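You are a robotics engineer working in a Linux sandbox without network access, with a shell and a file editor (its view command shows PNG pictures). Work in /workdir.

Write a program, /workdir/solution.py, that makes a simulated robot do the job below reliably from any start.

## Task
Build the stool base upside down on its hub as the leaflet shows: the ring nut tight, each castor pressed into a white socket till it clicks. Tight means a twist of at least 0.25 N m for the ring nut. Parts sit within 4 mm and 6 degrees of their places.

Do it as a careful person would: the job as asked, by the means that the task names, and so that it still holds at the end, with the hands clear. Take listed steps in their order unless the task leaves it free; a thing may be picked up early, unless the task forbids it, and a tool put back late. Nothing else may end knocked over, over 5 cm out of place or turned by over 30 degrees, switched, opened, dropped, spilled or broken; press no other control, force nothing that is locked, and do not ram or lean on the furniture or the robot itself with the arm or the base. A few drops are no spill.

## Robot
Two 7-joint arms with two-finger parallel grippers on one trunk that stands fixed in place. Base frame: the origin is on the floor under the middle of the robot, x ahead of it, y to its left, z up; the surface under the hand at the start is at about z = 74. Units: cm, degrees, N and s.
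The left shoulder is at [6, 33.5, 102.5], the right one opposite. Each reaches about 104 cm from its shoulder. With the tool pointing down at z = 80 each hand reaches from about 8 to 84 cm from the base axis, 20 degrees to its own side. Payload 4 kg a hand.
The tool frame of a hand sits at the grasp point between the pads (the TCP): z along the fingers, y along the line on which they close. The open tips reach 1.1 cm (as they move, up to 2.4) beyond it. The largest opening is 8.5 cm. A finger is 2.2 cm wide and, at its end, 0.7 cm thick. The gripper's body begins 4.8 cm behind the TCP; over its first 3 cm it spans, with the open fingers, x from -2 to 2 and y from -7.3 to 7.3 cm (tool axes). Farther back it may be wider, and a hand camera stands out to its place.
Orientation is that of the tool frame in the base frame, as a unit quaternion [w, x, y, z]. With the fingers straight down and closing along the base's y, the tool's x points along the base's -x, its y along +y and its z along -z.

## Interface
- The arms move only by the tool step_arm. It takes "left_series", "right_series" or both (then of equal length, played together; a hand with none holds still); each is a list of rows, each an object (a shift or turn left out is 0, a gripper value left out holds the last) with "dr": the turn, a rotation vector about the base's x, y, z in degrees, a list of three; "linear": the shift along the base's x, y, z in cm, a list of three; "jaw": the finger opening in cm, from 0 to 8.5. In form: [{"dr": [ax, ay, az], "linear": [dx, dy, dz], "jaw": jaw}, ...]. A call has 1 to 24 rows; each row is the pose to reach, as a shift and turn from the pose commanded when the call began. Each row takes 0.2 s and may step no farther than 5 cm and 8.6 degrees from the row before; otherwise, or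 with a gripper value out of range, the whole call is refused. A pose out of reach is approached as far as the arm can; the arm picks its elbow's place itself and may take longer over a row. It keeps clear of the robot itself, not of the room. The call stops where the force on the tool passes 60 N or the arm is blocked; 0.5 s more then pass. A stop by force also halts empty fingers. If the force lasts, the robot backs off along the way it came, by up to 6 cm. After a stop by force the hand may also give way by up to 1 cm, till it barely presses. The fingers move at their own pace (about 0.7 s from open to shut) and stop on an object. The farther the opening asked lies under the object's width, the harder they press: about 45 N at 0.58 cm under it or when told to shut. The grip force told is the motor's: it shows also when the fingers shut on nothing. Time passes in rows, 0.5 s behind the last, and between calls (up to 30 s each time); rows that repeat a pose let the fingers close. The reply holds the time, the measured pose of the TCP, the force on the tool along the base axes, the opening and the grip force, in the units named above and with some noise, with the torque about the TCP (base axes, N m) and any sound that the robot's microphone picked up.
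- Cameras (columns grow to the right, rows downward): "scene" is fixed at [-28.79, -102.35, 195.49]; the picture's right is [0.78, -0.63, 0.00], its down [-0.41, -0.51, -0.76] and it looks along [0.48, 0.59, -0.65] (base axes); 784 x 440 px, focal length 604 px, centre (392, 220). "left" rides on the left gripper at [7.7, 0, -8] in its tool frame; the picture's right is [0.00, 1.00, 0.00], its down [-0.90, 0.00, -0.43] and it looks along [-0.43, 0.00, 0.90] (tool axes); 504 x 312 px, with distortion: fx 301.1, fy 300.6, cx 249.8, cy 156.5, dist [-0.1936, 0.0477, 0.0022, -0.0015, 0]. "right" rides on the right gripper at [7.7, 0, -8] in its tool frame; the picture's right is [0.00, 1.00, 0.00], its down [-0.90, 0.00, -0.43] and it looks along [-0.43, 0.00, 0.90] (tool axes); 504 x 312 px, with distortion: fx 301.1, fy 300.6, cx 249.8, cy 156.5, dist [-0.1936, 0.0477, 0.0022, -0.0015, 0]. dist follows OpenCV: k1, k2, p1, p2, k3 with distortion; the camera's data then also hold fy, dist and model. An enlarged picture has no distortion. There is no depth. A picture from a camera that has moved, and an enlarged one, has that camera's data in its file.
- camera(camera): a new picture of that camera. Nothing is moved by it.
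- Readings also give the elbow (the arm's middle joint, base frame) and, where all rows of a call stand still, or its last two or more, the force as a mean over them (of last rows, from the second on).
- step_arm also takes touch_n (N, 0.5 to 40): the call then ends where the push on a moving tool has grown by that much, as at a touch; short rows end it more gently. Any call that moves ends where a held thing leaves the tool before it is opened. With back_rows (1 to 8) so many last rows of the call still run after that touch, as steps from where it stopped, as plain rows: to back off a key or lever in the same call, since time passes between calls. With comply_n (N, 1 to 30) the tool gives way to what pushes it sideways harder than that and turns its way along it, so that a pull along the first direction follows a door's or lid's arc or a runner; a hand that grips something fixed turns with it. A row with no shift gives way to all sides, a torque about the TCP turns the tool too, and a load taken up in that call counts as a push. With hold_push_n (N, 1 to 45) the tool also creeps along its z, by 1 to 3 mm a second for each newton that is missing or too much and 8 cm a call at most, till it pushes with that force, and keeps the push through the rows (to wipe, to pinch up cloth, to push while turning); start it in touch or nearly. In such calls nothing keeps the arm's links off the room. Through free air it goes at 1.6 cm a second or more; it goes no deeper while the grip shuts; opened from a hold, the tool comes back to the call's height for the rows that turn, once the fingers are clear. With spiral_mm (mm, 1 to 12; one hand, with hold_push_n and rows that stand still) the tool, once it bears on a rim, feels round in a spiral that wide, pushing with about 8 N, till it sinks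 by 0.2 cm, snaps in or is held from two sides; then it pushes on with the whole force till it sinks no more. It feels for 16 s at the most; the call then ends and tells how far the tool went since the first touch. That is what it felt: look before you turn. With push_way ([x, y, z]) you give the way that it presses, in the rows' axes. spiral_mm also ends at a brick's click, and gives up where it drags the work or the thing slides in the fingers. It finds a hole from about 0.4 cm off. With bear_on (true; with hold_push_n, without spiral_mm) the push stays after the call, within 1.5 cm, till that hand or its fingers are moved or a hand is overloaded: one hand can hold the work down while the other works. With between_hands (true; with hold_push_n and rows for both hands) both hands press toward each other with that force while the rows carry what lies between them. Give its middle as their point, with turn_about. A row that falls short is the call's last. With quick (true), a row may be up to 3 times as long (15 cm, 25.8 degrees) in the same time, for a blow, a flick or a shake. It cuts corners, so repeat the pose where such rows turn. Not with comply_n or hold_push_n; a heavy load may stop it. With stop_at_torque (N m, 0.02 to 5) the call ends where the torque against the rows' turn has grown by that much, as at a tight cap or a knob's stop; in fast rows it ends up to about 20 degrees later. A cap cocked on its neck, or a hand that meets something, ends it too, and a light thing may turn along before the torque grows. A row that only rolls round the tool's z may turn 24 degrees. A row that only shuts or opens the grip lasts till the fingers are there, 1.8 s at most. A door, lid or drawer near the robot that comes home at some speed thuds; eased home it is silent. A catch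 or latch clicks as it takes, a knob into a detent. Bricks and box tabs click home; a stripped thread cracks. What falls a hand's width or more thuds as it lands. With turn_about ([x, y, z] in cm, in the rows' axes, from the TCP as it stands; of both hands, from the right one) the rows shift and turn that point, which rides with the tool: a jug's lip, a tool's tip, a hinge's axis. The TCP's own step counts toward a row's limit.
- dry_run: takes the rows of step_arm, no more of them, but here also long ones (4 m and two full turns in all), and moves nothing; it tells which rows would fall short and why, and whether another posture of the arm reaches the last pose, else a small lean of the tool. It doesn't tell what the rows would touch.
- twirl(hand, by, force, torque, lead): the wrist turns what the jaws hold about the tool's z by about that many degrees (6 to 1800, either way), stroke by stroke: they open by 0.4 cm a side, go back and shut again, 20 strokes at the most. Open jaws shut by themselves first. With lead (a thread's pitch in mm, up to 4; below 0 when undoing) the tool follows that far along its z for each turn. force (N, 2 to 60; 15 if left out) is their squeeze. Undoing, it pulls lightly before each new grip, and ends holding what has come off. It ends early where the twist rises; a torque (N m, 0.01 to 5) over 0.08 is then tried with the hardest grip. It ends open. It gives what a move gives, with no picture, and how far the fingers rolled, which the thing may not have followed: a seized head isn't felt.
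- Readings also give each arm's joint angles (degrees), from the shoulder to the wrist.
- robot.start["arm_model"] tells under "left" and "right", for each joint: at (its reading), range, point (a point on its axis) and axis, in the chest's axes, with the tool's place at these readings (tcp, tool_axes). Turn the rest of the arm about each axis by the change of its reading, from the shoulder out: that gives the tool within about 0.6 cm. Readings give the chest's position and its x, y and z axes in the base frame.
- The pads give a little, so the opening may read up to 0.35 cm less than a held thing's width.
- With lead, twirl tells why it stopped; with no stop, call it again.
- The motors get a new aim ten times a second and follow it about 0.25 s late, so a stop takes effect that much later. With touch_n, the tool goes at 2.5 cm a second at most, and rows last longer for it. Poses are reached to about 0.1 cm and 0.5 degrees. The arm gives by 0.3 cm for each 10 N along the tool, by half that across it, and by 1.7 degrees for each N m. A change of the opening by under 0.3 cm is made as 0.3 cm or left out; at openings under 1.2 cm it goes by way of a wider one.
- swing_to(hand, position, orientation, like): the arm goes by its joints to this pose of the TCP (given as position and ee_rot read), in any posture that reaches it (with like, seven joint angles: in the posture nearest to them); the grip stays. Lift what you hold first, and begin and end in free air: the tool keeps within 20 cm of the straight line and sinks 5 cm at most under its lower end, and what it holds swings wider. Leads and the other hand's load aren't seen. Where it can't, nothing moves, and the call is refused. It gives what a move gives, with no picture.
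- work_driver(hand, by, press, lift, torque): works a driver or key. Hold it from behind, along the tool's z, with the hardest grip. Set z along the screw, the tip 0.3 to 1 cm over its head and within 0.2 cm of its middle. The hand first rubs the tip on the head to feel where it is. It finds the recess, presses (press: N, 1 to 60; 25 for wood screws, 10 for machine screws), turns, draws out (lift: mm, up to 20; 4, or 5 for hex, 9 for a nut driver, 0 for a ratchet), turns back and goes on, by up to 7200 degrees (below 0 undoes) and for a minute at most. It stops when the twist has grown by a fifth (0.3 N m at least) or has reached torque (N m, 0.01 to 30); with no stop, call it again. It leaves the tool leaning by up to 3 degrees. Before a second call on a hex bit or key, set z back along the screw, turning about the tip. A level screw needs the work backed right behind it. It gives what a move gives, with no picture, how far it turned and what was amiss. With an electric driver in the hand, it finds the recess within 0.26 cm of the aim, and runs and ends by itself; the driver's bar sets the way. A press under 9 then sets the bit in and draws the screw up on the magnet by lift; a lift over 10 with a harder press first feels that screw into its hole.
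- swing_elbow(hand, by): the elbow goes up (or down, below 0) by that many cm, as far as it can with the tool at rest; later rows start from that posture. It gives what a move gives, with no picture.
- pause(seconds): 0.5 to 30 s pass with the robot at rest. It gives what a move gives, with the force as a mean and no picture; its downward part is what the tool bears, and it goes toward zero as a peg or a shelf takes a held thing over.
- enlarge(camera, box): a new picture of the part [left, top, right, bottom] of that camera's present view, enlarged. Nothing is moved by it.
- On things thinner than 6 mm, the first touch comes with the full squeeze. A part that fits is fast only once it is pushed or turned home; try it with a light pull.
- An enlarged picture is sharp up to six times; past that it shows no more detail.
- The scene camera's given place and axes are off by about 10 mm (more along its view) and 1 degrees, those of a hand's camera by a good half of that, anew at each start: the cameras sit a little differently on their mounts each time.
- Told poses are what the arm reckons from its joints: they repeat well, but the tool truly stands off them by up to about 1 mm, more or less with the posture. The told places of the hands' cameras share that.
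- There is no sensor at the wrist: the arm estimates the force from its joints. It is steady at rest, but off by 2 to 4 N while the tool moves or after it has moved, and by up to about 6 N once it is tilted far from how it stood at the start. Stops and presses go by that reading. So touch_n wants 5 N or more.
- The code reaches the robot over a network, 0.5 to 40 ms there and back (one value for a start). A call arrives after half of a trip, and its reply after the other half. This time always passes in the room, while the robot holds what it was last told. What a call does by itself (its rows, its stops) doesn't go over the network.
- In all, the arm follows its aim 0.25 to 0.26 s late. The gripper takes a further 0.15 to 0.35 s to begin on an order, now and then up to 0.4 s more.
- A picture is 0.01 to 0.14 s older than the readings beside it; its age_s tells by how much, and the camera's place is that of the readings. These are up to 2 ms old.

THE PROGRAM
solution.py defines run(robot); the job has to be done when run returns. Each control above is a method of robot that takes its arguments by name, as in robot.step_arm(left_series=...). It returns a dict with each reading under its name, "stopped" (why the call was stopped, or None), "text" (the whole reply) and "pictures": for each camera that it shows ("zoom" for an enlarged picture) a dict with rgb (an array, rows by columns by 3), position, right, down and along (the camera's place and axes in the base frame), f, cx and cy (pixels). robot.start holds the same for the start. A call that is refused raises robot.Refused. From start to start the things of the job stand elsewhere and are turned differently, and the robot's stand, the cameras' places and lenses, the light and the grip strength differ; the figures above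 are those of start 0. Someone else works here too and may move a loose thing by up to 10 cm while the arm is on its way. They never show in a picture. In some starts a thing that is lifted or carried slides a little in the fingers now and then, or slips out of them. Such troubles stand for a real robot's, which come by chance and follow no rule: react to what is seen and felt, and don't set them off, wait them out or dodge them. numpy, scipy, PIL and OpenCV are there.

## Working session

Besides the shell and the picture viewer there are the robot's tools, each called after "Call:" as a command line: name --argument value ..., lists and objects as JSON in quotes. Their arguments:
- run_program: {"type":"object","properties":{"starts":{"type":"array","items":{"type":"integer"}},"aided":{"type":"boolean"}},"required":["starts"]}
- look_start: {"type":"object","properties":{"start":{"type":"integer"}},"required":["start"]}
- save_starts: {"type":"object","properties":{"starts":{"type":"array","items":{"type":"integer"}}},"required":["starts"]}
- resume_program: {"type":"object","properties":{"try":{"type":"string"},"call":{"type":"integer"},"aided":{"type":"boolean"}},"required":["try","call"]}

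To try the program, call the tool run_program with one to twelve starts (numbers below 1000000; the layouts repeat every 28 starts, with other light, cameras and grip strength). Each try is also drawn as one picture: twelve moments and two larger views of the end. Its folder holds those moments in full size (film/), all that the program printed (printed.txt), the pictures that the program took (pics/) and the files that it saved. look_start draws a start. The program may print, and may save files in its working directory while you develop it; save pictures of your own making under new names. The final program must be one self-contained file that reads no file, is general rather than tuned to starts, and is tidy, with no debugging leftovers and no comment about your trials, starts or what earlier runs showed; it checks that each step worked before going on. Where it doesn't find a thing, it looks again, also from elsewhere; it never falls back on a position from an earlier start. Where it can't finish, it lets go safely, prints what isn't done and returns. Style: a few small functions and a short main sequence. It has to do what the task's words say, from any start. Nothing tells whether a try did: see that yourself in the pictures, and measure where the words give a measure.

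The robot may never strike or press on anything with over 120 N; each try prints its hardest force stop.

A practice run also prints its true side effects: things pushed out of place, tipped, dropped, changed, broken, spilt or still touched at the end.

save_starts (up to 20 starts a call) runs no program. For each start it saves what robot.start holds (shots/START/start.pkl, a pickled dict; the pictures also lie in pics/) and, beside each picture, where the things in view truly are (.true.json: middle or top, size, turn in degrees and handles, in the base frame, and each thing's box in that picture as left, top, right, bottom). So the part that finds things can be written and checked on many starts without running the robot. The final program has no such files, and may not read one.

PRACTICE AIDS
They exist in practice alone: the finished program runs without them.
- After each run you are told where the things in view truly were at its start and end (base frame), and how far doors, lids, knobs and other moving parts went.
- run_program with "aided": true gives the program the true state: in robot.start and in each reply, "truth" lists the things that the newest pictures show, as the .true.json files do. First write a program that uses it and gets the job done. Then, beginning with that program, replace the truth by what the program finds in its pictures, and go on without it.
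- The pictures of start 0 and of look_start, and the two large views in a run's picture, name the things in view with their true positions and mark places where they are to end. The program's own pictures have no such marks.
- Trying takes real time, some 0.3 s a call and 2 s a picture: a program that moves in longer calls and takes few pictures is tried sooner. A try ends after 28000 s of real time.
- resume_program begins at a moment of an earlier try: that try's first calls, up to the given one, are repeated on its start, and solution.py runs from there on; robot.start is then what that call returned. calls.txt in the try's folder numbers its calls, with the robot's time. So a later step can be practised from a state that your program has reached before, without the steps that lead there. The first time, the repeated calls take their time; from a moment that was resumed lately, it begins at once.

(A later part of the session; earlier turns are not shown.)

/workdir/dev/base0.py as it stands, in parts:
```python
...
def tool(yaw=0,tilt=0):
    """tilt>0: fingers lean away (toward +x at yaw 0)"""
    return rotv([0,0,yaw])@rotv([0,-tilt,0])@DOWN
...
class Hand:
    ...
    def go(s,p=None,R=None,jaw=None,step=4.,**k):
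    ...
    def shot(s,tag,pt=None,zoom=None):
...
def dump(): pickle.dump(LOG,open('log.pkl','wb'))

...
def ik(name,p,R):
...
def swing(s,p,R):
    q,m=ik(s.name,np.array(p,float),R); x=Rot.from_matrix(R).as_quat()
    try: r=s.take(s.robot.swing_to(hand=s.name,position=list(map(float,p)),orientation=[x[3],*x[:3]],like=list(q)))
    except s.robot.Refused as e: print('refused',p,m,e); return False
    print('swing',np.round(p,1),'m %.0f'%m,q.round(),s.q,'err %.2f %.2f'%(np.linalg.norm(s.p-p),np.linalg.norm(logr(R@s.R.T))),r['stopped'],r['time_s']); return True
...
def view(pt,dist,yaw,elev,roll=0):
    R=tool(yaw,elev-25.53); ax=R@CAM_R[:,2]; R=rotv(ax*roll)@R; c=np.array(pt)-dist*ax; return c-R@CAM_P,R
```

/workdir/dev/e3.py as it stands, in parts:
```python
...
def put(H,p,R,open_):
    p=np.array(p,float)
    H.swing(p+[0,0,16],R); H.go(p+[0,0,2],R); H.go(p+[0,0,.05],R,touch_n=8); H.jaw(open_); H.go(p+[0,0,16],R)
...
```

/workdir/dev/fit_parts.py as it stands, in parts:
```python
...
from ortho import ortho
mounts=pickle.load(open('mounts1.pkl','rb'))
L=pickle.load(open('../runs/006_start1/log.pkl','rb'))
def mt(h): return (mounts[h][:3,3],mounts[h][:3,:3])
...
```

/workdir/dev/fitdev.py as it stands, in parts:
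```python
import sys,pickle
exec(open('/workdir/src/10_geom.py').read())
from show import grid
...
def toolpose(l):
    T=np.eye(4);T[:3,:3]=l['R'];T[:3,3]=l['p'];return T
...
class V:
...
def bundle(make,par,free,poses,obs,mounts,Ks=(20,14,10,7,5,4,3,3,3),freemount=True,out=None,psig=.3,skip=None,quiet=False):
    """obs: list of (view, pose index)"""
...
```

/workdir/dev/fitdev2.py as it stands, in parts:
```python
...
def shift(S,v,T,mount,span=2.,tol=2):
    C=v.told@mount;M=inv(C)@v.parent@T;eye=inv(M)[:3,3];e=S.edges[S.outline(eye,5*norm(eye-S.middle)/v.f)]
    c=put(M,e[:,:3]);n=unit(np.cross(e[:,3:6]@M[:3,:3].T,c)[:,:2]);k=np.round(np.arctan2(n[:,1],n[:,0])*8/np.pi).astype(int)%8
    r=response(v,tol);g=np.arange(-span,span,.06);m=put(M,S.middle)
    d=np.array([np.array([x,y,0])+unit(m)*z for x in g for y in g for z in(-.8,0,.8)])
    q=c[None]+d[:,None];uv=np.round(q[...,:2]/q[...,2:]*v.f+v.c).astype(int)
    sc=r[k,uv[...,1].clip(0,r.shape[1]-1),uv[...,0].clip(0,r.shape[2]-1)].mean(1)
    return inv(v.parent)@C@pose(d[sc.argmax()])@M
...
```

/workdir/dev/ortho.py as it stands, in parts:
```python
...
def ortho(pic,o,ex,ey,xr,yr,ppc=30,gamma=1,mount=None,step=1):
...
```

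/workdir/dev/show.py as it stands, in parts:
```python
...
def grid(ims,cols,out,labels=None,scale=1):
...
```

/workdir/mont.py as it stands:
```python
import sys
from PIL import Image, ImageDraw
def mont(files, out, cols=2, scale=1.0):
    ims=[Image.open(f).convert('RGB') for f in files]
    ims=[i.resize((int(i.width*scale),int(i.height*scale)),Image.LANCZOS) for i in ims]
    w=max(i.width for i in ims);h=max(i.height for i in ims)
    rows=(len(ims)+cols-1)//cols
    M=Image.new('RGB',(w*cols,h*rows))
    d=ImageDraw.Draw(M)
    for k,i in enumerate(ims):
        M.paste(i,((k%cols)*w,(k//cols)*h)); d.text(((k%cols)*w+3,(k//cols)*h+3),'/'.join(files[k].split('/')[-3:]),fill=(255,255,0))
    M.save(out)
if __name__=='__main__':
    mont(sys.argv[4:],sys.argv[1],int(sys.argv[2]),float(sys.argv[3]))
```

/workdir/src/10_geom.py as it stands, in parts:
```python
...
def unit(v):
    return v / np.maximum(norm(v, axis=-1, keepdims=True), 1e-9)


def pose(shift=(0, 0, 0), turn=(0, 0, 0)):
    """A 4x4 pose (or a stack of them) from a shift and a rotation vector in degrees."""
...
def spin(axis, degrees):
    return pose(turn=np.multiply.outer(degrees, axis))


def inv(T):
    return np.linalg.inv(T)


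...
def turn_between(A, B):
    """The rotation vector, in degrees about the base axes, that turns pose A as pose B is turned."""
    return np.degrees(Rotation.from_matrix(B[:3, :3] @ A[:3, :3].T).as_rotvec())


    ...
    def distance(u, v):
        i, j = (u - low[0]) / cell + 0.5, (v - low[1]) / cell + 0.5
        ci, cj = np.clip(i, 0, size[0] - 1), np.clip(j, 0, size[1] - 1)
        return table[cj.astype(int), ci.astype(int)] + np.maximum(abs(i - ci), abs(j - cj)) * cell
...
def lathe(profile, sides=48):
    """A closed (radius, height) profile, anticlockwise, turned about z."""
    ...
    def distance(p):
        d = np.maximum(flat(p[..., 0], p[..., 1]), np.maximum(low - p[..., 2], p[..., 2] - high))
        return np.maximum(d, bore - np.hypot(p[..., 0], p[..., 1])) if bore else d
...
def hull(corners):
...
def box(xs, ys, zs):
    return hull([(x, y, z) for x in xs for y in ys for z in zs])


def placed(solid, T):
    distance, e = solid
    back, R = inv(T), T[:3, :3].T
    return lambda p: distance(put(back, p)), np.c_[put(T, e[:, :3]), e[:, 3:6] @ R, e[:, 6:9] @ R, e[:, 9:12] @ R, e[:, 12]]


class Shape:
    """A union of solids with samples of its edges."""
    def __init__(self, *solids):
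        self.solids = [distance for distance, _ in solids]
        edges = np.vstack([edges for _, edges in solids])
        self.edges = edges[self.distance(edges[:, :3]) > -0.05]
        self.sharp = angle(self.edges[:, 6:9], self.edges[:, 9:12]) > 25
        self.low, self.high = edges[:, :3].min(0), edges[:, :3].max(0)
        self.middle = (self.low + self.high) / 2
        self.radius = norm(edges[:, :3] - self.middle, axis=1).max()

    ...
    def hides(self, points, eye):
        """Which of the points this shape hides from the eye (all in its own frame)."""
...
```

View /workdir/v/a.png

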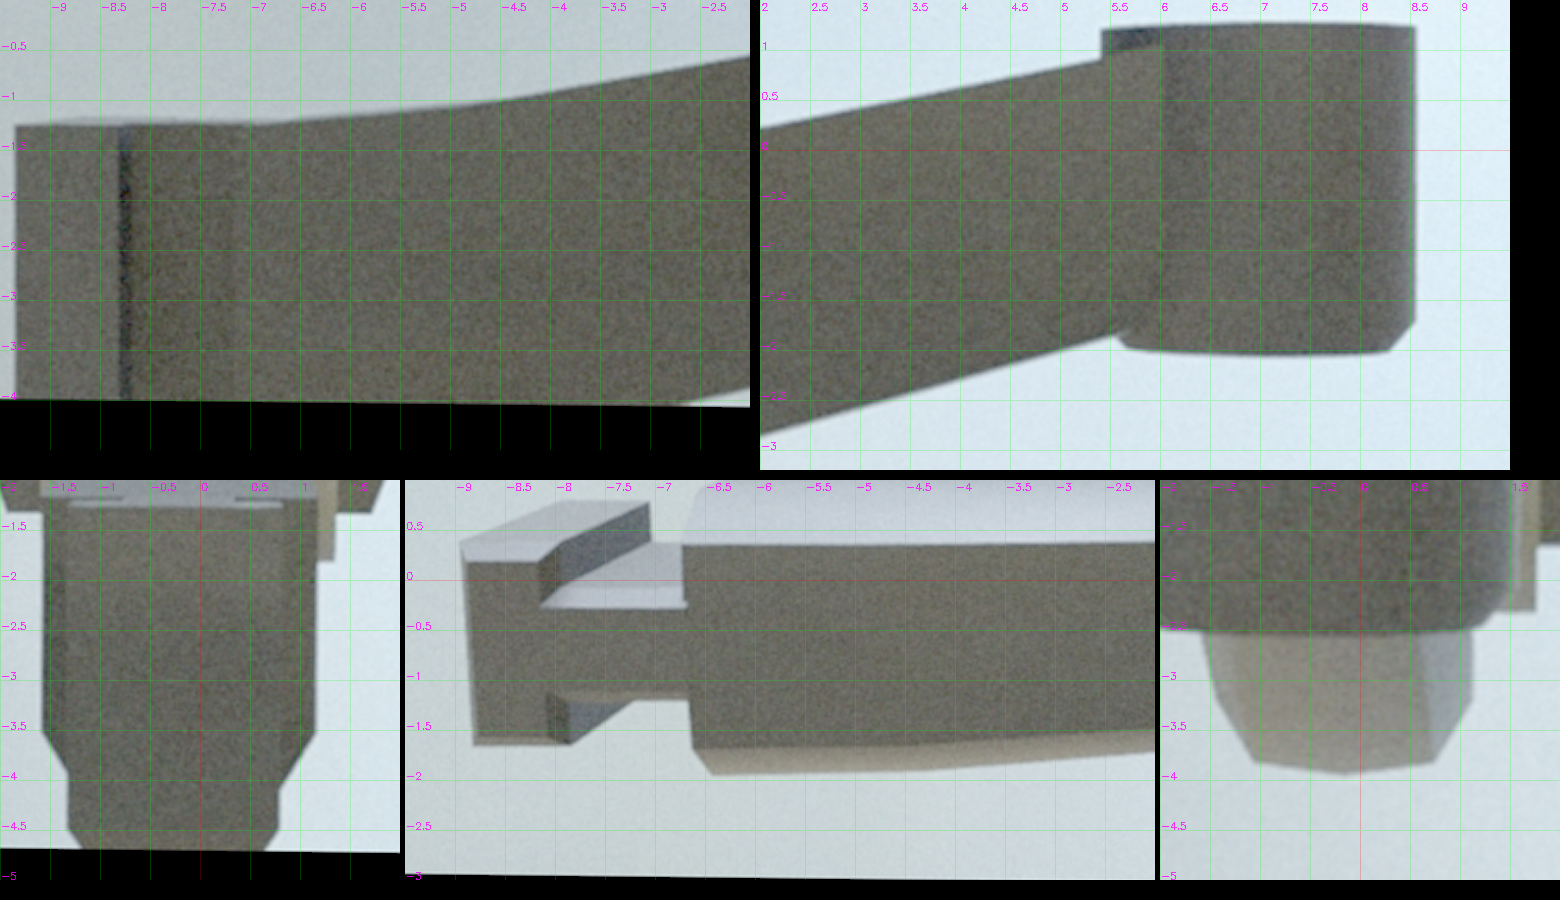

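```bash
cd /workdir/dev; cat > fit_leg.py <<'EOF'
from fitdev2 import *
mounts=pickle.load(open('mounts1.pkl','rb'))
def leg(hl=.95,wh=.98,wn=.52,xs=2.2,h=3.2,xk=4.7,w0=1.3,w1=1.3,w2=1.0,t1=.2,t2=2.3,b0=-3.15,b1=-3.0,b2=-.1,xb=16.0,rb=1.5,zt=2.55,zb=-.7,rh=.93,xf=2.6):
    def sec(x,w,top,bot): return [(x,s*y,z) for s in(-1,1) for y,z in((w,top),(w,bot+(top-bot)*.3),(w*.68,bot+.1),(0.0,bot))]
    head=hull([(x,s*y,z) for s in(-1,1) for x,y,z in((0,wh,0),(hl,wh,0),(0,wh,.25-h),(hl,wh,.25-h),(.1,wh-.14,-h),(hl-.1,wh-.14,-h))])
    return Shape(head,box((hl-.1,xs+.1),(-wn,wn),(-h,0)),hull(sec(xs,w0,0,b0)+sec(xk,w1,t1,b1)),hull(sec(xk,w1,t1,b1)+sec(15.5,w2,t2,b2)),
        placed(lathe([(0,zb),(rb-.25,zb),(rb,zb+.3),(rb,zt),(rh,zt),(rh-.1,zt-.1),(rh-.1,zt-2.2),(0,zt-2.2)]),pose([xb,0,0])))
if __name__=='__main__':
    L=pickle.load(open('../runs/006_start1/log.pkl','rb'));L4=pickle.load(open('../runs/004_start1/log.pkl','rb'))
    G=inv(toolpose(L[14]))@pose([0,0,16])@pose([56.3,44.8-8.75,78.1],[0,0,90])
    vs=[V(l) for l in L4 if l['tag'].startswith('leg')][:12]
    P=[pose([56.3,44.8-8.75,78.1],[0,0,90])]*4
    obs=[(v,i//3) for i,v in enumerate(vs)]
    for idx,yaw in(([15],90),([16],135),([17,18,19,20],180),([21],225),([22],270),([23,24,25],None)):
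        R=pose(turn=[0,0,yaw or 180])@np.diag([-1,1,-1,1.])
        if yaw is None: R=pose(turn=[-80,0,0])@R
        P.append(pose([48,8,100])@R@G)
        for i in idx: obs.append((V(L[i]),len(P)-1))
    import inspect
    par={k:v.default for k,v in inspect.signature(leg).parameters.items()};S=leg()
    for j in range(len(P)):
        v=[v for v,i in obs if i==j][0];P[j]=shift(S,v,P[j],mounts[v.hand],.8)
    par,ims=bundle(leg,par,[k for k in par if k not in('xb','xf')],P,obs,mounts,Ks=(10,8,7,6,6,5,5,4,4,3,3,3),out=True,freemount=False,quiet=True);print({k:round(float(v),3) for k,v in par.items()})
    for p in P[:4]: print(p[:3,3],turn_between(spin(Z,90),p))
    grid([ims[i] for i in (1,2,4,5,7,13,16,17,18)],3,'../v/a.png',scale=.5)
EOF
python3 fit_leg.py
cat > fit_small.py <<'EOF'
from fitdev2 import *
import inspect
mounts=pickle.load(open('mounts1.pkl','rb'))
def sock(rf=1.12,hf=.4,rb=.78,h=2.4,ri=.53,ch=.12):
    return Shape(lathe([(ri,-h),(rb-ch,-h),(rb,-h+ch*1.5),(rb,-hf),(rf,-hf),(rf,0),(ri,0)]))
def castor(R=2.0,w=2.05,wi=.72,rc=1.55,rcore=1.85,ox=1.1,oz=2.75,rs=.5,ls=1.8,rk=.92,hk=.3,rn=.72,ch=.15):
    ax=pose([ox,0,oz],[90,0,0])
    wheel=[(0,wi),(R-.05,wi),(R,wi+.05),(R,w-ch),(R-ch,w),(0,w)]
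    return Shape(*[placed(lathe(wheel),ax@spin(X,a)) for a in(0,180)],placed(lathe([(0,-w-.04),(rc,-w-.04),(rc,w+.04),(0,w+.04)]),ax),placed(lathe([(0,-wi-.1),(rcore,-wi-.1),(rcore,wi+.1),(0,wi+.1)]),ax),
       lathe([(0,-ls),(rs-.15,-ls),(rs,.3-ls),(rs,0),(rk,0),(rk,hk),(rn,hk),(rn,2.9),(0,2.9)]))
def plate(R=5.0,t=.3,rc=2.8,ri=2.36,h=1.1):
    return Shape(lathe([(ri,0),(R,0),(R,t),(rc,t),(rc,h),(ri,h)],64))
L=pickle.load(open('../runs/006_start1/log.pkl','rb'))
out=[]
for f,i0,W,g in((sock,26,pose([71.6,-15.7,77.3]),[71.6,-15.7,78.29]),(castor,32,pose([60.1,-25.9,76.9],[0,0,-13])@spin(Y,95)@pose([-1.1,0,-1.5]),[60.07,-25.87,78.71]),(plate,38,pose([53,-14.5,74.9]),[53,-14.5,77.3])):
    T=toolpose(L[i0+1]);T[:3,3]=g;G=inv(T)@W
    par={k:v.default for k,v in inspect.signature(f).parameters.items()};S=f()
    vs=[V(L[i]) for i in range(i0,i0+6)];P=[W,toolpose(L[i0+1])@G]
    for yaw in(180,135,90,None):
        R=pose(turn=[0,0,yaw or 180])@np.diag([-1,1,-1,1.])
        if yaw is None: R=pose(turn=[80,0,0])@R
        P.append(pose([48,-2,100])@R@G)
    P=[shift(S,v,p,mounts[v.hand],.6) for v,p in zip(vs,P)]
    # hold the range so that the scale is kept
    par,ims=bundle(f,par,[k for k in par if k not in {sock:['h'],castor:['w'],plate:['R']}[f]],P,[(v,i) for i,v in enumerate(vs)],mounts,Ks=(8,7,6,6,5,5,4,4,3,3,3),out=True,freemount=False,quiet=True);print({k:round(float(v),3) for k,v in par.items()})
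    print([round(float(put(inv(v.told@mounts[v.hand])@p,S.middle)[2]),2) for v,p in zip(vs,P)], [put(p,S.middle).round(2) for p in P])
    out+=[ims[i] for i in (2,4,5)]
grid(out,3,'../v/b.png',scale=.5)
EOF
python3 fit_small.py
```

```text
{'hl': 1.008, 'wh': 1.021, 'wn': 0.568, 'xs': 2.253, 'h': 3.378, 'xk': 4.793, 'w0': 1.481, 'w1': 1.477, 'w2': 1.075, 't1': 0.25, 't2': 2.323, 'b0': -3.352, 'b1': -3.218, 'b2': -0.421, 'xb': 16.0, 'rb': 1.545, 'zt': 2.44, 'zb': -0.736, 'rh': 0.927, 'xf': 2.6}
[56.408 35.935 78.276] [0.178 0.127 0.235]
[56.346 35.915 78.239] [0.049 0.053 0.012]
[56.38  35.926 78.334] [0.075 0.014 0.269]
[56.363 36.026 78.326] [-0.191  0.389  0.074]
{'rf': 1.137, 'hf': 0.418, 'rb': 0.79, 'h': 2.4, 'ri': 0.529, 'ch': 0.103}
[18.16, 12.26, 25.1, 25.78, 25.58, 23.63] [array([ 71.78, -15.54,  76.5 ]), array([ 71.59, -15.67,  92.13]), array([48.06, -1.1 , 97.56]), array([48.08, -1.77, 98.12]), array([48.04, -1.57, 98.23]), array([48.08,  0.37, 99.76])]
{'R': 1.981, 'w': 2.05, 'wi': 0.693, 'rc': 1.463, 'rcore': 1.85, 'ox': 1.066, 'oz': 2.736, 'rs': 0.492, 'ls': 1.715, 'rk': 0.917, 'hk': 0.323, 'rn': 0.691, 'ch': 0.161}
[16.85, 11.86, 25.58, 25.52, 25.17, 23.0] [array([ 60.33, -25.72,  77.6 ]), array([ 59.95, -25.52,  91.8 ]), array([47.83, -1.57, 97.96]), array([47.98, -1.52, 98.1 ]), array([48.04, -1.16, 98.05]), array([47.74,  0.99, 99.86])]
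{'R': 5.0, 't': 0.227, 'rc': 2.839, 'ri': 2.322, 'h': 1.123}
[18.31, 11.9, 25.88, 24.94, 25.32, 24.1] [array([ 53.  , -14.34,  75.52]), array([ 52.98, -14.4 ,  91.53]), array([48.07, -1.88, 98.3 ]), array([47.98, -0.94, 98.41]), array([47.89, -1.31, 98.37]), array([48.02, -0.11, 99.89])]
```

View /workdir/v/a.png

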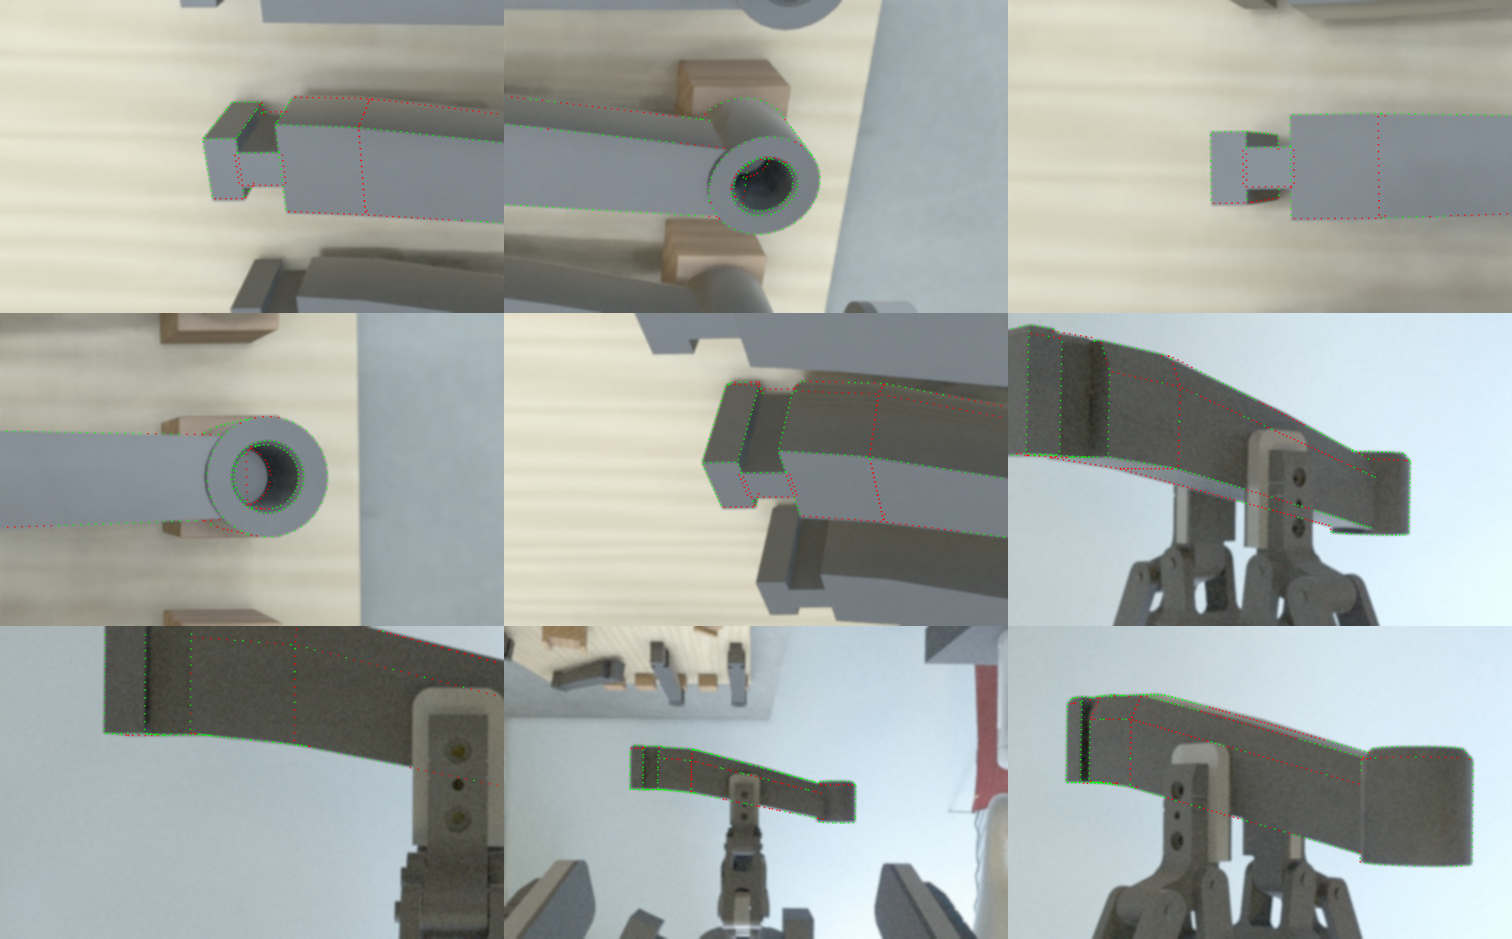

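View /workdir/v/b.png

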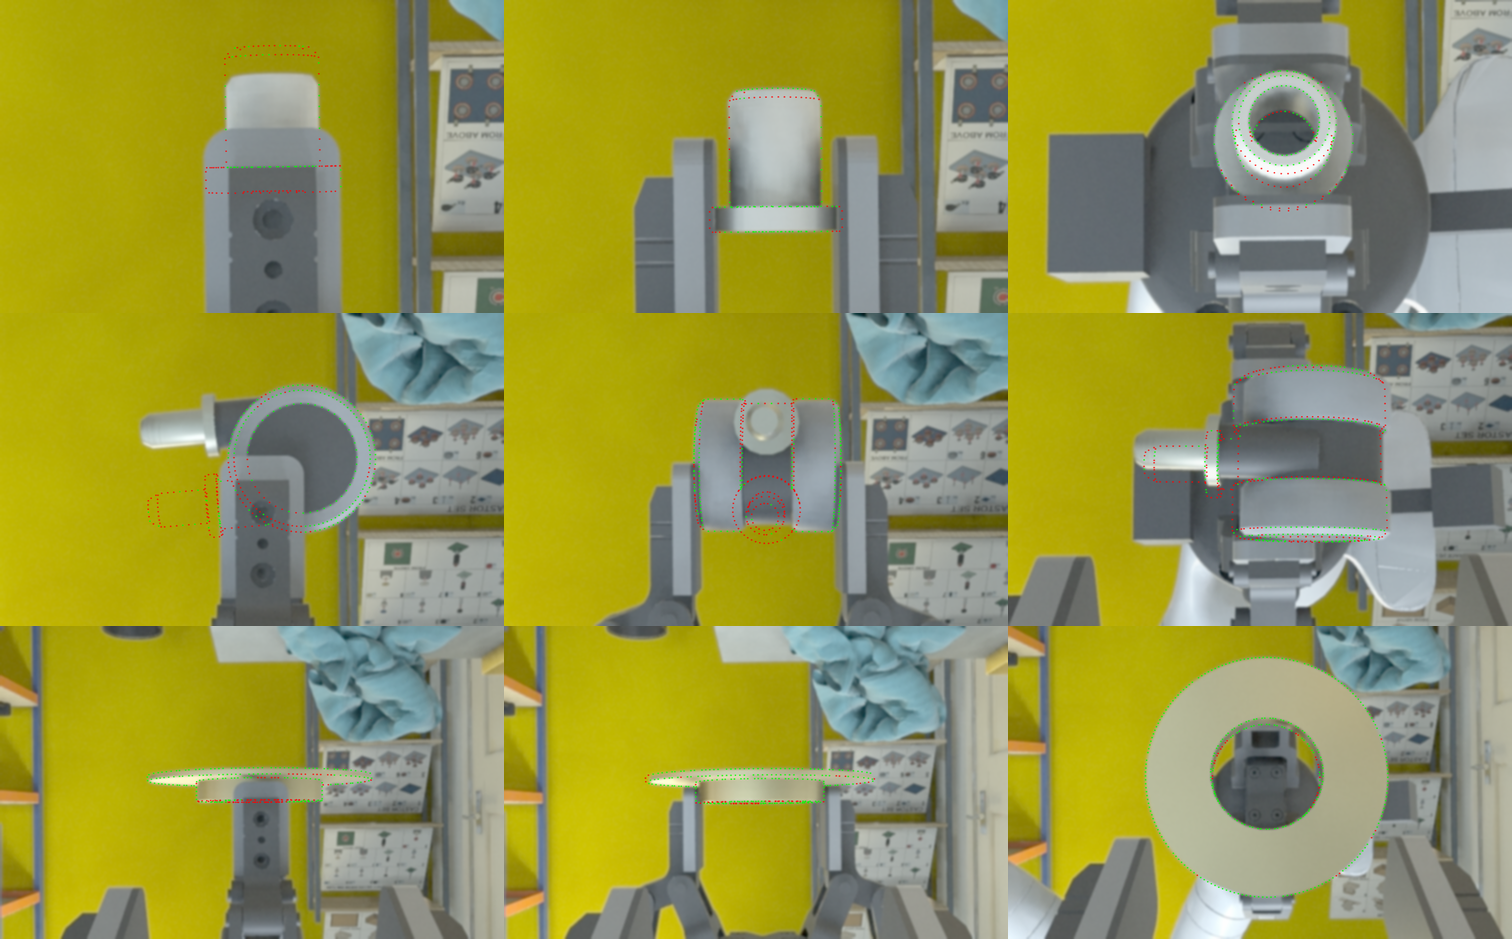

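```bash
cd /workdir; python3 - <<'EOF'
s=open('src/10_geom.py').read()
s=s.replace("""        self.edges = edges[self.distance(edges[:, :3]) > -0.05]
""","""        at, n1, n2 = edges[:, :3], edges[:, 6:9], edges[:, 9:12]
        bare = [self.distance(at + 0.08 * a - 0.05 * unit(b - a * np.sum(a * b, 1)[:, None])) > 0.01
                for a, b in ((n1, n2), (n2, n1))]
        self.edges = edges[bare[0] & bare[1]]
""")
open('src/10_geom.py','w').write(s)
s=open('dev/fit_leg.py').read()
s=s.replace("xf=2.6):","xf=2.6,u0=1.4,u2=1.0,fr=.3):").replace("def sec(x,w,top,bot): return [(x,s*y,z) for s in(-1,1) for y,z in((w,top),(w,bot+(top-bot)*.3)","def sec(x,u,w,top,bot): return [(x,s*y,z) for s in(-1,1) for y,z in((u,top),(w,bot+(top-bot)*fr)")
s=s.replace("sec(xs,w0","sec(xs,u0,w0").replace("sec(xk,w1","sec(xk,u0,w0").replace("sec(15.5,w2","sec(15.5,u2,w2").replace("('xb','xf')","('xb','xf','w1')").replace("(1,2,4,5,7,13,16,17,18)","(1,4,10,12,19,22)").replace("'../v/a.png'","'../v/c.png'")
open('dev/fit_leg.py','w').write(s)
s=open('dev/fit_small.py').read()
s=s.replace("@spin(Y,95)@pose([-1.1,0,-1.5])","@spin(Z,180)@spin(Y,-95)@pose([-1.1,0,-1.5])").replace("quiet=True)","quiet=True,skip=skip)")
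s=s.replace("out=[]","""out=[]
def skip(v,pts,eye):
    if not hasattr(v,'hold'): return np.zeros(len(pts),bool)
    return fing.hides(put(inv(v.hold),pts),put(inv(v.hold),eye))""")
s=s.replace("    P=[shift(","""    gp=L[i0+1]['gap']/2-.12;fing=Shape(box((-1.25,1.25),(gp,gp+1.4),(-3,2.55)),box((-1.25,1.25),(-gp,-gp-1.4),(-3,2.55)))
    for v,p in zip(vs[1:],P[1:]): v.hold=p@inv(G)
    P=[shift(""").replace("for i in (2,4,5)]","for i in ((2,4,5) if f is castor else (0,1,3))]").replace("grid(out,3","grid(out[:6],3")
open('dev/fit_small.py','w').write(s)
EOF
cd dev; python3 fit_leg.py; python3 fit_small.py; python3 ../mont.py ../v/a.png 1 1 ../v/c.png ../v/b.png
cat > e4.py <<'EOF'
def run(robot):
    L,Q=Hand(robot,'left'),Hand(robot,'right')
    def look(H,tag,pt,views,zoom):
        for yaw,el,d in views:
            p,R=view(pt,d,yaw,el)
            if ik(H.name,p,R)[1]<3: continue
            if H.p[2]<96: H.go(H.p+[-3,0,96-H.p[2]])
            H.swing(p+[0,0,3],R); H.go(p,R); H.shot(tag+'w'); H.shot(tag,pt,d/zoom)
    Q.swing([42,-45,108],tool(0,10))
    look(L,'cradle',[54,21.5,77],[(180,0,26),(54,60,26),(-36,55,26),(0,40,26)],8)
    look(L,'rack',[66,50,76],[(180,0,30),(0,55,30),(120,30,30)],25)
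    look(L,'leaf',[88,12,82],[(0,55,48),(-25,50,48),(-50,50,48)],45)
    L.swing([42,45,108],tool(0,10))
    look(Q,'bars',[58,-27,76],[(180,0,32),(0,55,30),(60,45,30),(-70,45,30)],20)
    look(Q,'nut',[76,-22,76],[(0,25,26),(0,60,26),(40,40,26),(-40,45,26)],6)
    look(Q,'cloth',[68,-50,76],[(-30,40,45),(-60,45,45)],45)
    print(robot.enlarge(camera='right',box=[0,0,504,312])['text'])
    dump()
EOF
cd ..; cat dev/base0.py dev/e4.py | sed "s/    print('swing'.*; return True/    return True/" > solution.py
```

```text
{'hl': 1.006, 'wh': 1.048, 'wn': 0.589, 'xs': 2.254, 'h': 3.365, 'xk': 4.857, 'w0': 1.526, 'w1': 1.3, 'w2': 1.077, 't1': 0.255, 't2': 2.318, 'b0': -3.357, 'b1': -3.218, 'b2': -0.436, 'xb': 16.0, 'rb': 1.543, 'zt': 2.431, 'zb': -0.751, 'rh': 0.927, 'xf': 2.6, 'u0': 1.497, 'u2': 1.055, 'fr': 0.33}
[56.433 35.935 78.275] [0.239 0.072 0.332]
[56.37  35.913 78.232] [0.18  0.118 0.108]
[56.401 35.928 78.342] [ 0.081 -0.203  0.312]
[56.386 36.028 78.317] [-0.132  0.278  0.15 ]
{'rf': 1.152, 'hf': 0.416, 'rb': 0.803, 'h': 2.4, 'ri': 0.538, 'ch': 0.106}
[18.39, 12.36, 25.69, 25.8, 25.59, 23.99] [array([ 71.68, -15.53,  76.29]), array([ 71.52, -15.66,  92.05]), array([48.07, -1.68, 97.84]), array([48.09, -1.8 , 98.12]), array([48.03, -1.58, 98.23]), array([48.08,  0.01, 99.77])]
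{'R': 1.997, 'w': 2.05, 'wi': 0.713, 'rc': 1.55, 'rcore': 1.82, 'ox': 1.245, 'oz': 2.774, 'rs': 0.513, 'ls': 1.774, 'rk': 0.877, 'hk': 0.329, 'rn': 0.702, 'ch': 0.138}
[17.03, 12.14, 25.15, 25.8, 25.39, 23.89] [array([ 60.39, -25.66,  77.37]), array([ 60.  , -25.65,  91.46]), array([47.64, -1.14, 98.01]), array([47.92, -1.8 , 97.87]), array([48.05, -1.38, 97.88]), array([47.91,  0.1 , 99.85])]
{'R': 5.0, 't': 0.234, 'rc': 2.836, 'ri': 2.323, 'h': 1.121}
[18.31, 11.91, 25.9, 24.73, 25.38, 24.1] [array([ 53.  , -14.34,  75.52]), array([ 52.98, -14.4 ,  91.53]), array([48.07, -1.89, 98.3 ]), array([48.14, -0.72, 98.42]), array([48.07, -1.37, 98.39]), array([48.02, -0.11, 99.89])]
```

View /workdir/v/a.png

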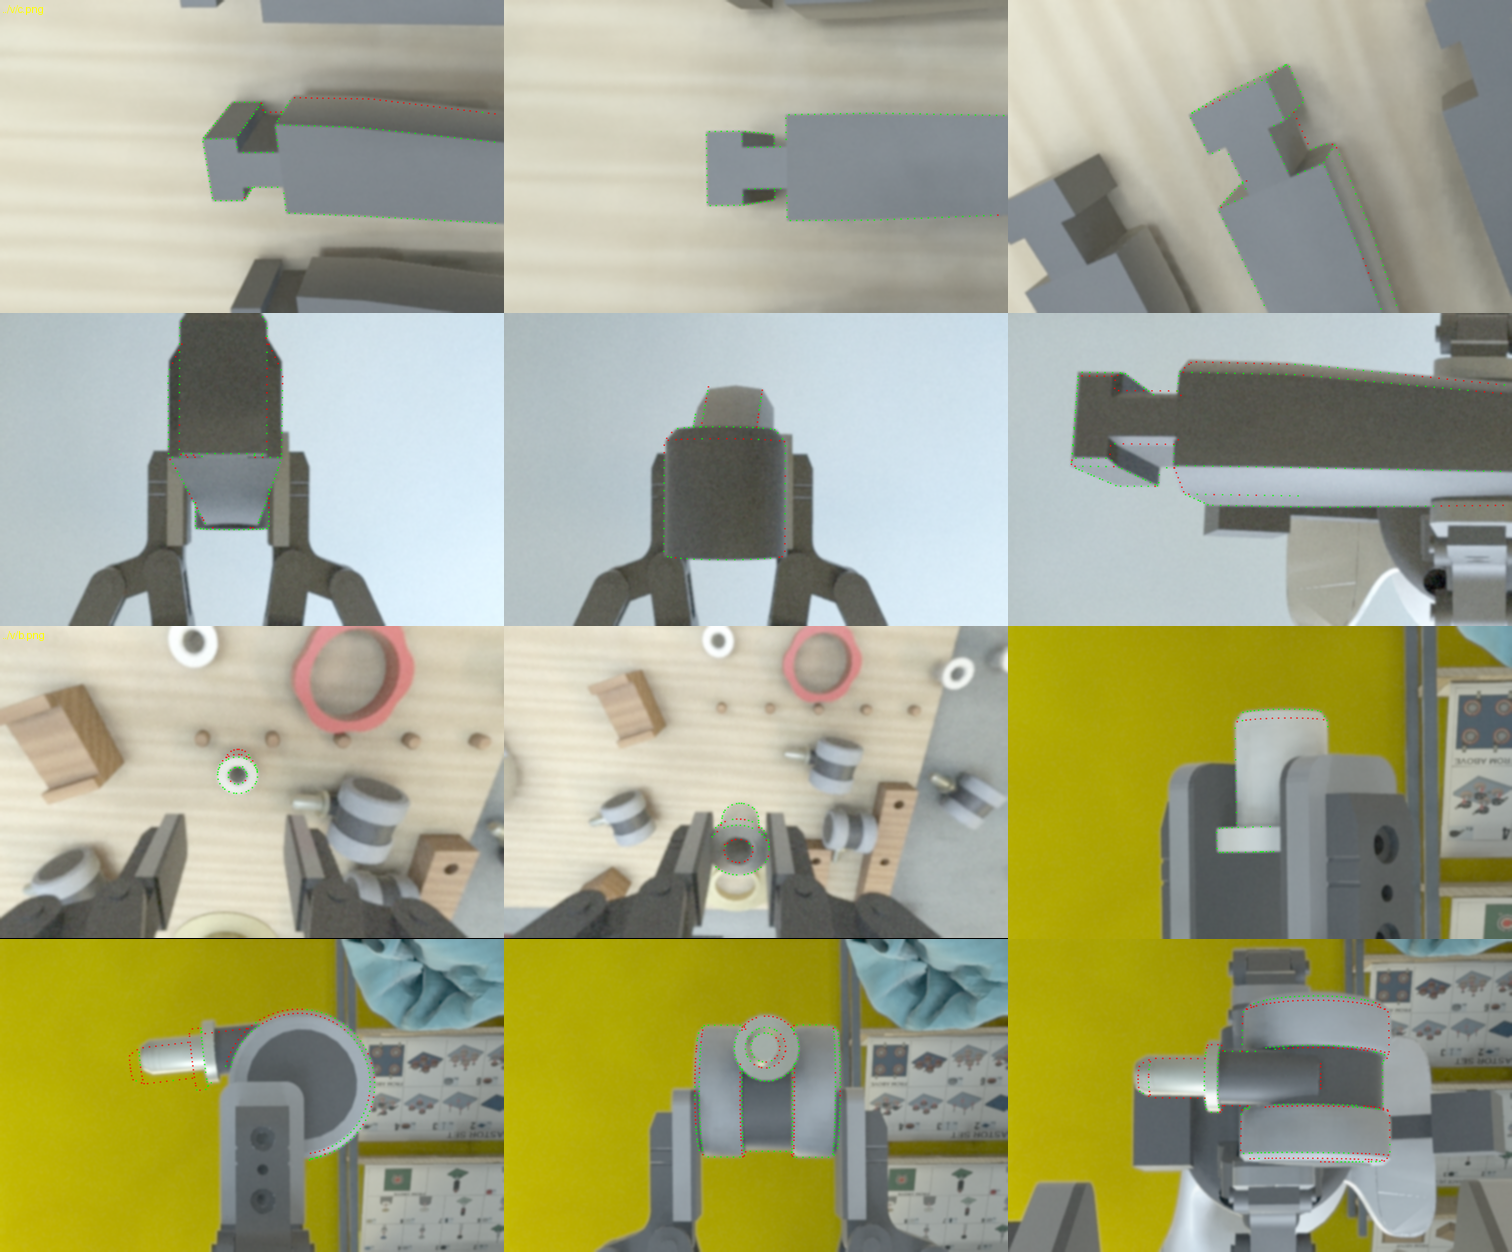

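Call:
run_program --starts '[1]' --aided true

```text
start 1: the program ran to its end; ended at 220 s after 97 calls; force stops 0; side effects: none; picture: runs/007_start1/film.png
truly, at the start (base frame, cm): stool leg middle [50.2, 44.8, 77.8], turned 90.0 degrees; white socket middle [78.6, -13.6, 76.1], turned -70.0 degrees; stool leg middle [56.3, 44.8, 77.8], turned 90.0 degrees; white socket middle [71.6, -15.7, 76.1], turned 69.0 degrees; stool leg middle [62.4, 44.8, 77.8], turned 90.0 degrees; white socket middle [83.1, -13.5, 76.1], turned -175.0 degrees; stool leg middle [84.5, 25.9, 76.8], turned -90.0 degrees; white socket middle [77.7, -37.4, 75.2], turned 62.0 degrees; stool leg middle [78.1, 47.1, 76.8], turned 30.0 degrees; white socket middle [76.5, -32.4, 76.1], turned 171.0 degrees; clamp plate middle [53.0, -14.5, 75.4], turned -8.0 degrees; stool castor middle [45.5, -35.7, 76.0], turned 44.0 degrees; stool castor middle [60.1, -25.9, 76.9], turned -13.0 degrees; stool castor middle [62.3, -2.9, 76.9], turned -70.0 degrees; stool castor middle [68.7, -22.5, 76.9], turned -94.0 degrees; stool castor middle [65.1, -37.0, 76.0], turned -124.0 degrees
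truly, at the end (base frame, cm): stool leg middle [50.2, 44.8, 77.8], turned 90.0 degrees; white socket middle [78.6, -13.6, 76.1], turned -70.0 degrees; stool leg middle [56.3, 44.8, 77.8], turned 90.0 degrees; white socket middle [71.6, -15.7, 76.1], turned 69.0 degrees; stool leg middle [62.4, 44.8, 77.8], turned 90.0 degrees; white socket middle [83.1, -13.5, 76.1], turned -175.0 degrees; stool leg middle [84.5, 25.9, 76.8], turned -90.0 degrees; white socket middle [77.7, -37.4, 75.2], turned 62.0 degrees; stool leg middle [78.1, 47.1, 76.8], turned 30.0 degrees; white socket middle [76.5, -32.4, 76.1], turned 171.0 degrees; clamp plate middle [53.0, -14.5, 75.4], turned -8.0 degrees; stool castor middle [45.5, -35.7, 76.0], turned 44.0 degrees; stool castor middle [60.1, -25.9, 76.9], turned -13.0 degrees; stool castor middle [62.3, -2.9, 76.9], turned -70.0 degrees; stool castor middle [68.7, -22.5, 76.9], turned -94.0 degrees; stool castor middle [65.1, -37.0, 76.0], turned -124.0 degrees
0.81 times; it has an f, cx and cy of its own
```

```bash
cd /workdir/dev; sed -i 's/ox=1.1,oz=2.75,rs=.5,ls=1.8,rk=.92,hk=.3/ox=1.22,oz=2.65,rs=.5,ls=1.9,rk=.9,hk=.3/; s/@pose(\[-1.1,0,-1.5\])/@pose([-1.15,0,-1.35])/' fit_small.py; python3 fit_small.py | sed -n 3,4p; python3 - <<'EOF'
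from fitdev2 import *
from ortho import ortho
mounts=pickle.load(open('mounts1.pkl','rb'))
L=pickle.load(open('../runs/007_start1/log.pkl','rb'))
print([(i,l['tag']) for i,l in enumerate(L) if not l['tag'].endswith('w')])
sel=[i for i,l in enumerate(L) if l['tag'] in('cradle','nut','leaf','cloth','bars')]
grid([L[i]['pic']['rgb'] for i in sel],4,'../v/a.png',sel,scale=.8)
EOF
```

```text
{'R': 1.937, 'w': 2.05, 'wi': 0.691, 'rc': 1.55, 'rcore': 1.728, 'ox': 1.257, 'oz': 2.619, 'rs': 0.508, 'ls': 1.856, 'rk': 0.881, 'hk': 0.315, 'rn': 0.695, 'ch': 0.164}
[16.76, 11.98, 25.05, 25.06, 25.04, 22.98] [array([ 60.44, -25.69,  77.65]), array([ 60.02, -25.66,  91.63]), array([47.86, -1.04, 97.96]), array([47.94, -1.05, 98.02]), array([48.04, -1.04, 97.95]), array([47.93,  1.  , 99.83])]
[(1, 'cradle'), (3, 'cradle'), (5, 'cradle'), (7, 'cradle'), (9, 'rack'), (11, 'rack'), (13, 'rack'), (15, 'leaf'), (17, 'leaf'), (19, 'leaf'), (21, 'bars'), (23, 'bars'), (25, 'bars'), (27, 'bars'), (29, 'nut'), (31, 'nut'), (33, 'nut'), (35, 'nut'), (37, 'cloth'), (39, 'cloth')]
```

View /workdir/v/a.png

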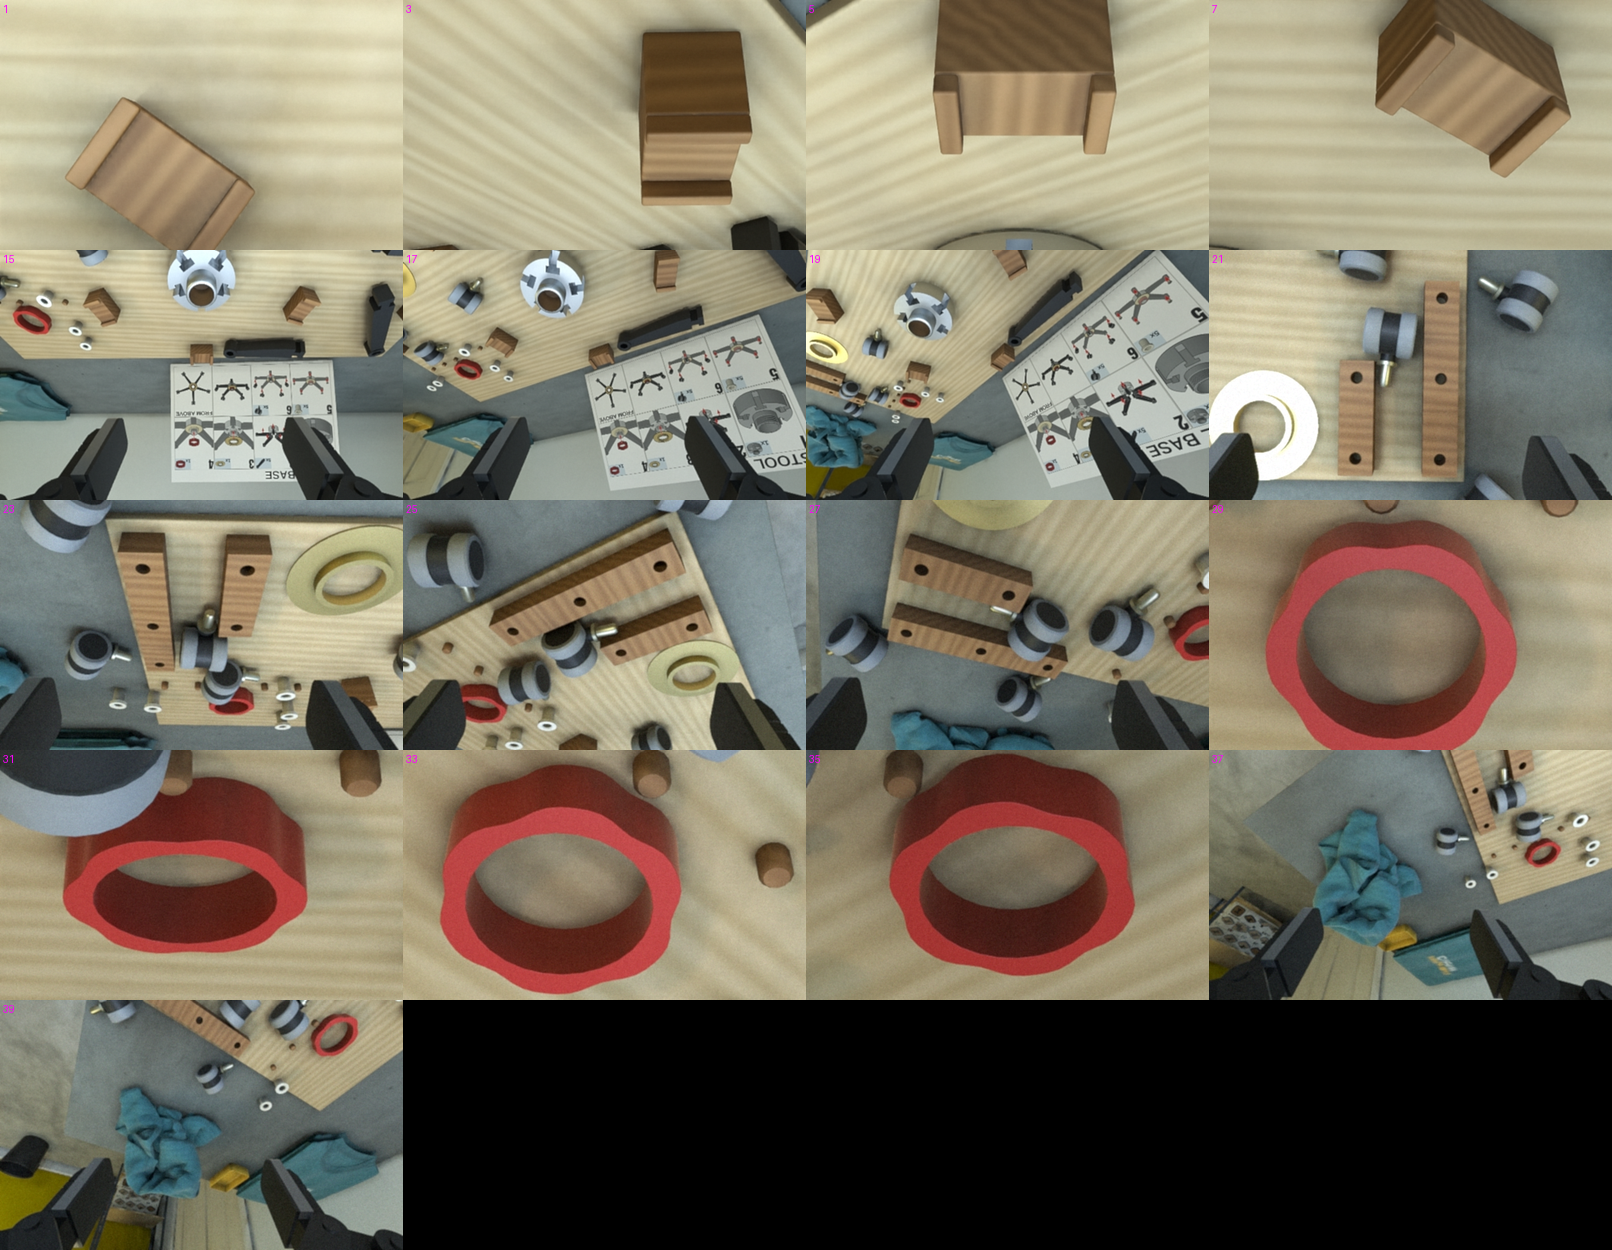

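```bash
cd /workdir/dev; python3 - <<'EOF'
from fitdev2 import *
from ortho import ortho
mounts=pickle.load(open('mounts1.pkl','rb'))
L=pickle.load(open('../runs/007_start1/log.pkl','rb'))
def mt(h): return (mounts[h][:3,3],mounts[h][:3,:3])
def O(i,z,xr,yr,ppc=14,step=2): return ortho(L[i]['pic'],[67.46,12,z],[0,1,0],[-1,0,0],xr,yr,ppc,mount=mt(L[i]['hand']),step=step)
ims=[O(20,74.9,(-56,0),(-22,26)),O(8,74.9,(-4,52),(-22,26)),O(36,76,(-100,-30),(-32,28),11.2,4),O(14,74.9,(-34,36),(-32,28),11.2,4)]
grid(ims,2,'../v/a.png')
EOF
```

```text
(no output)
```

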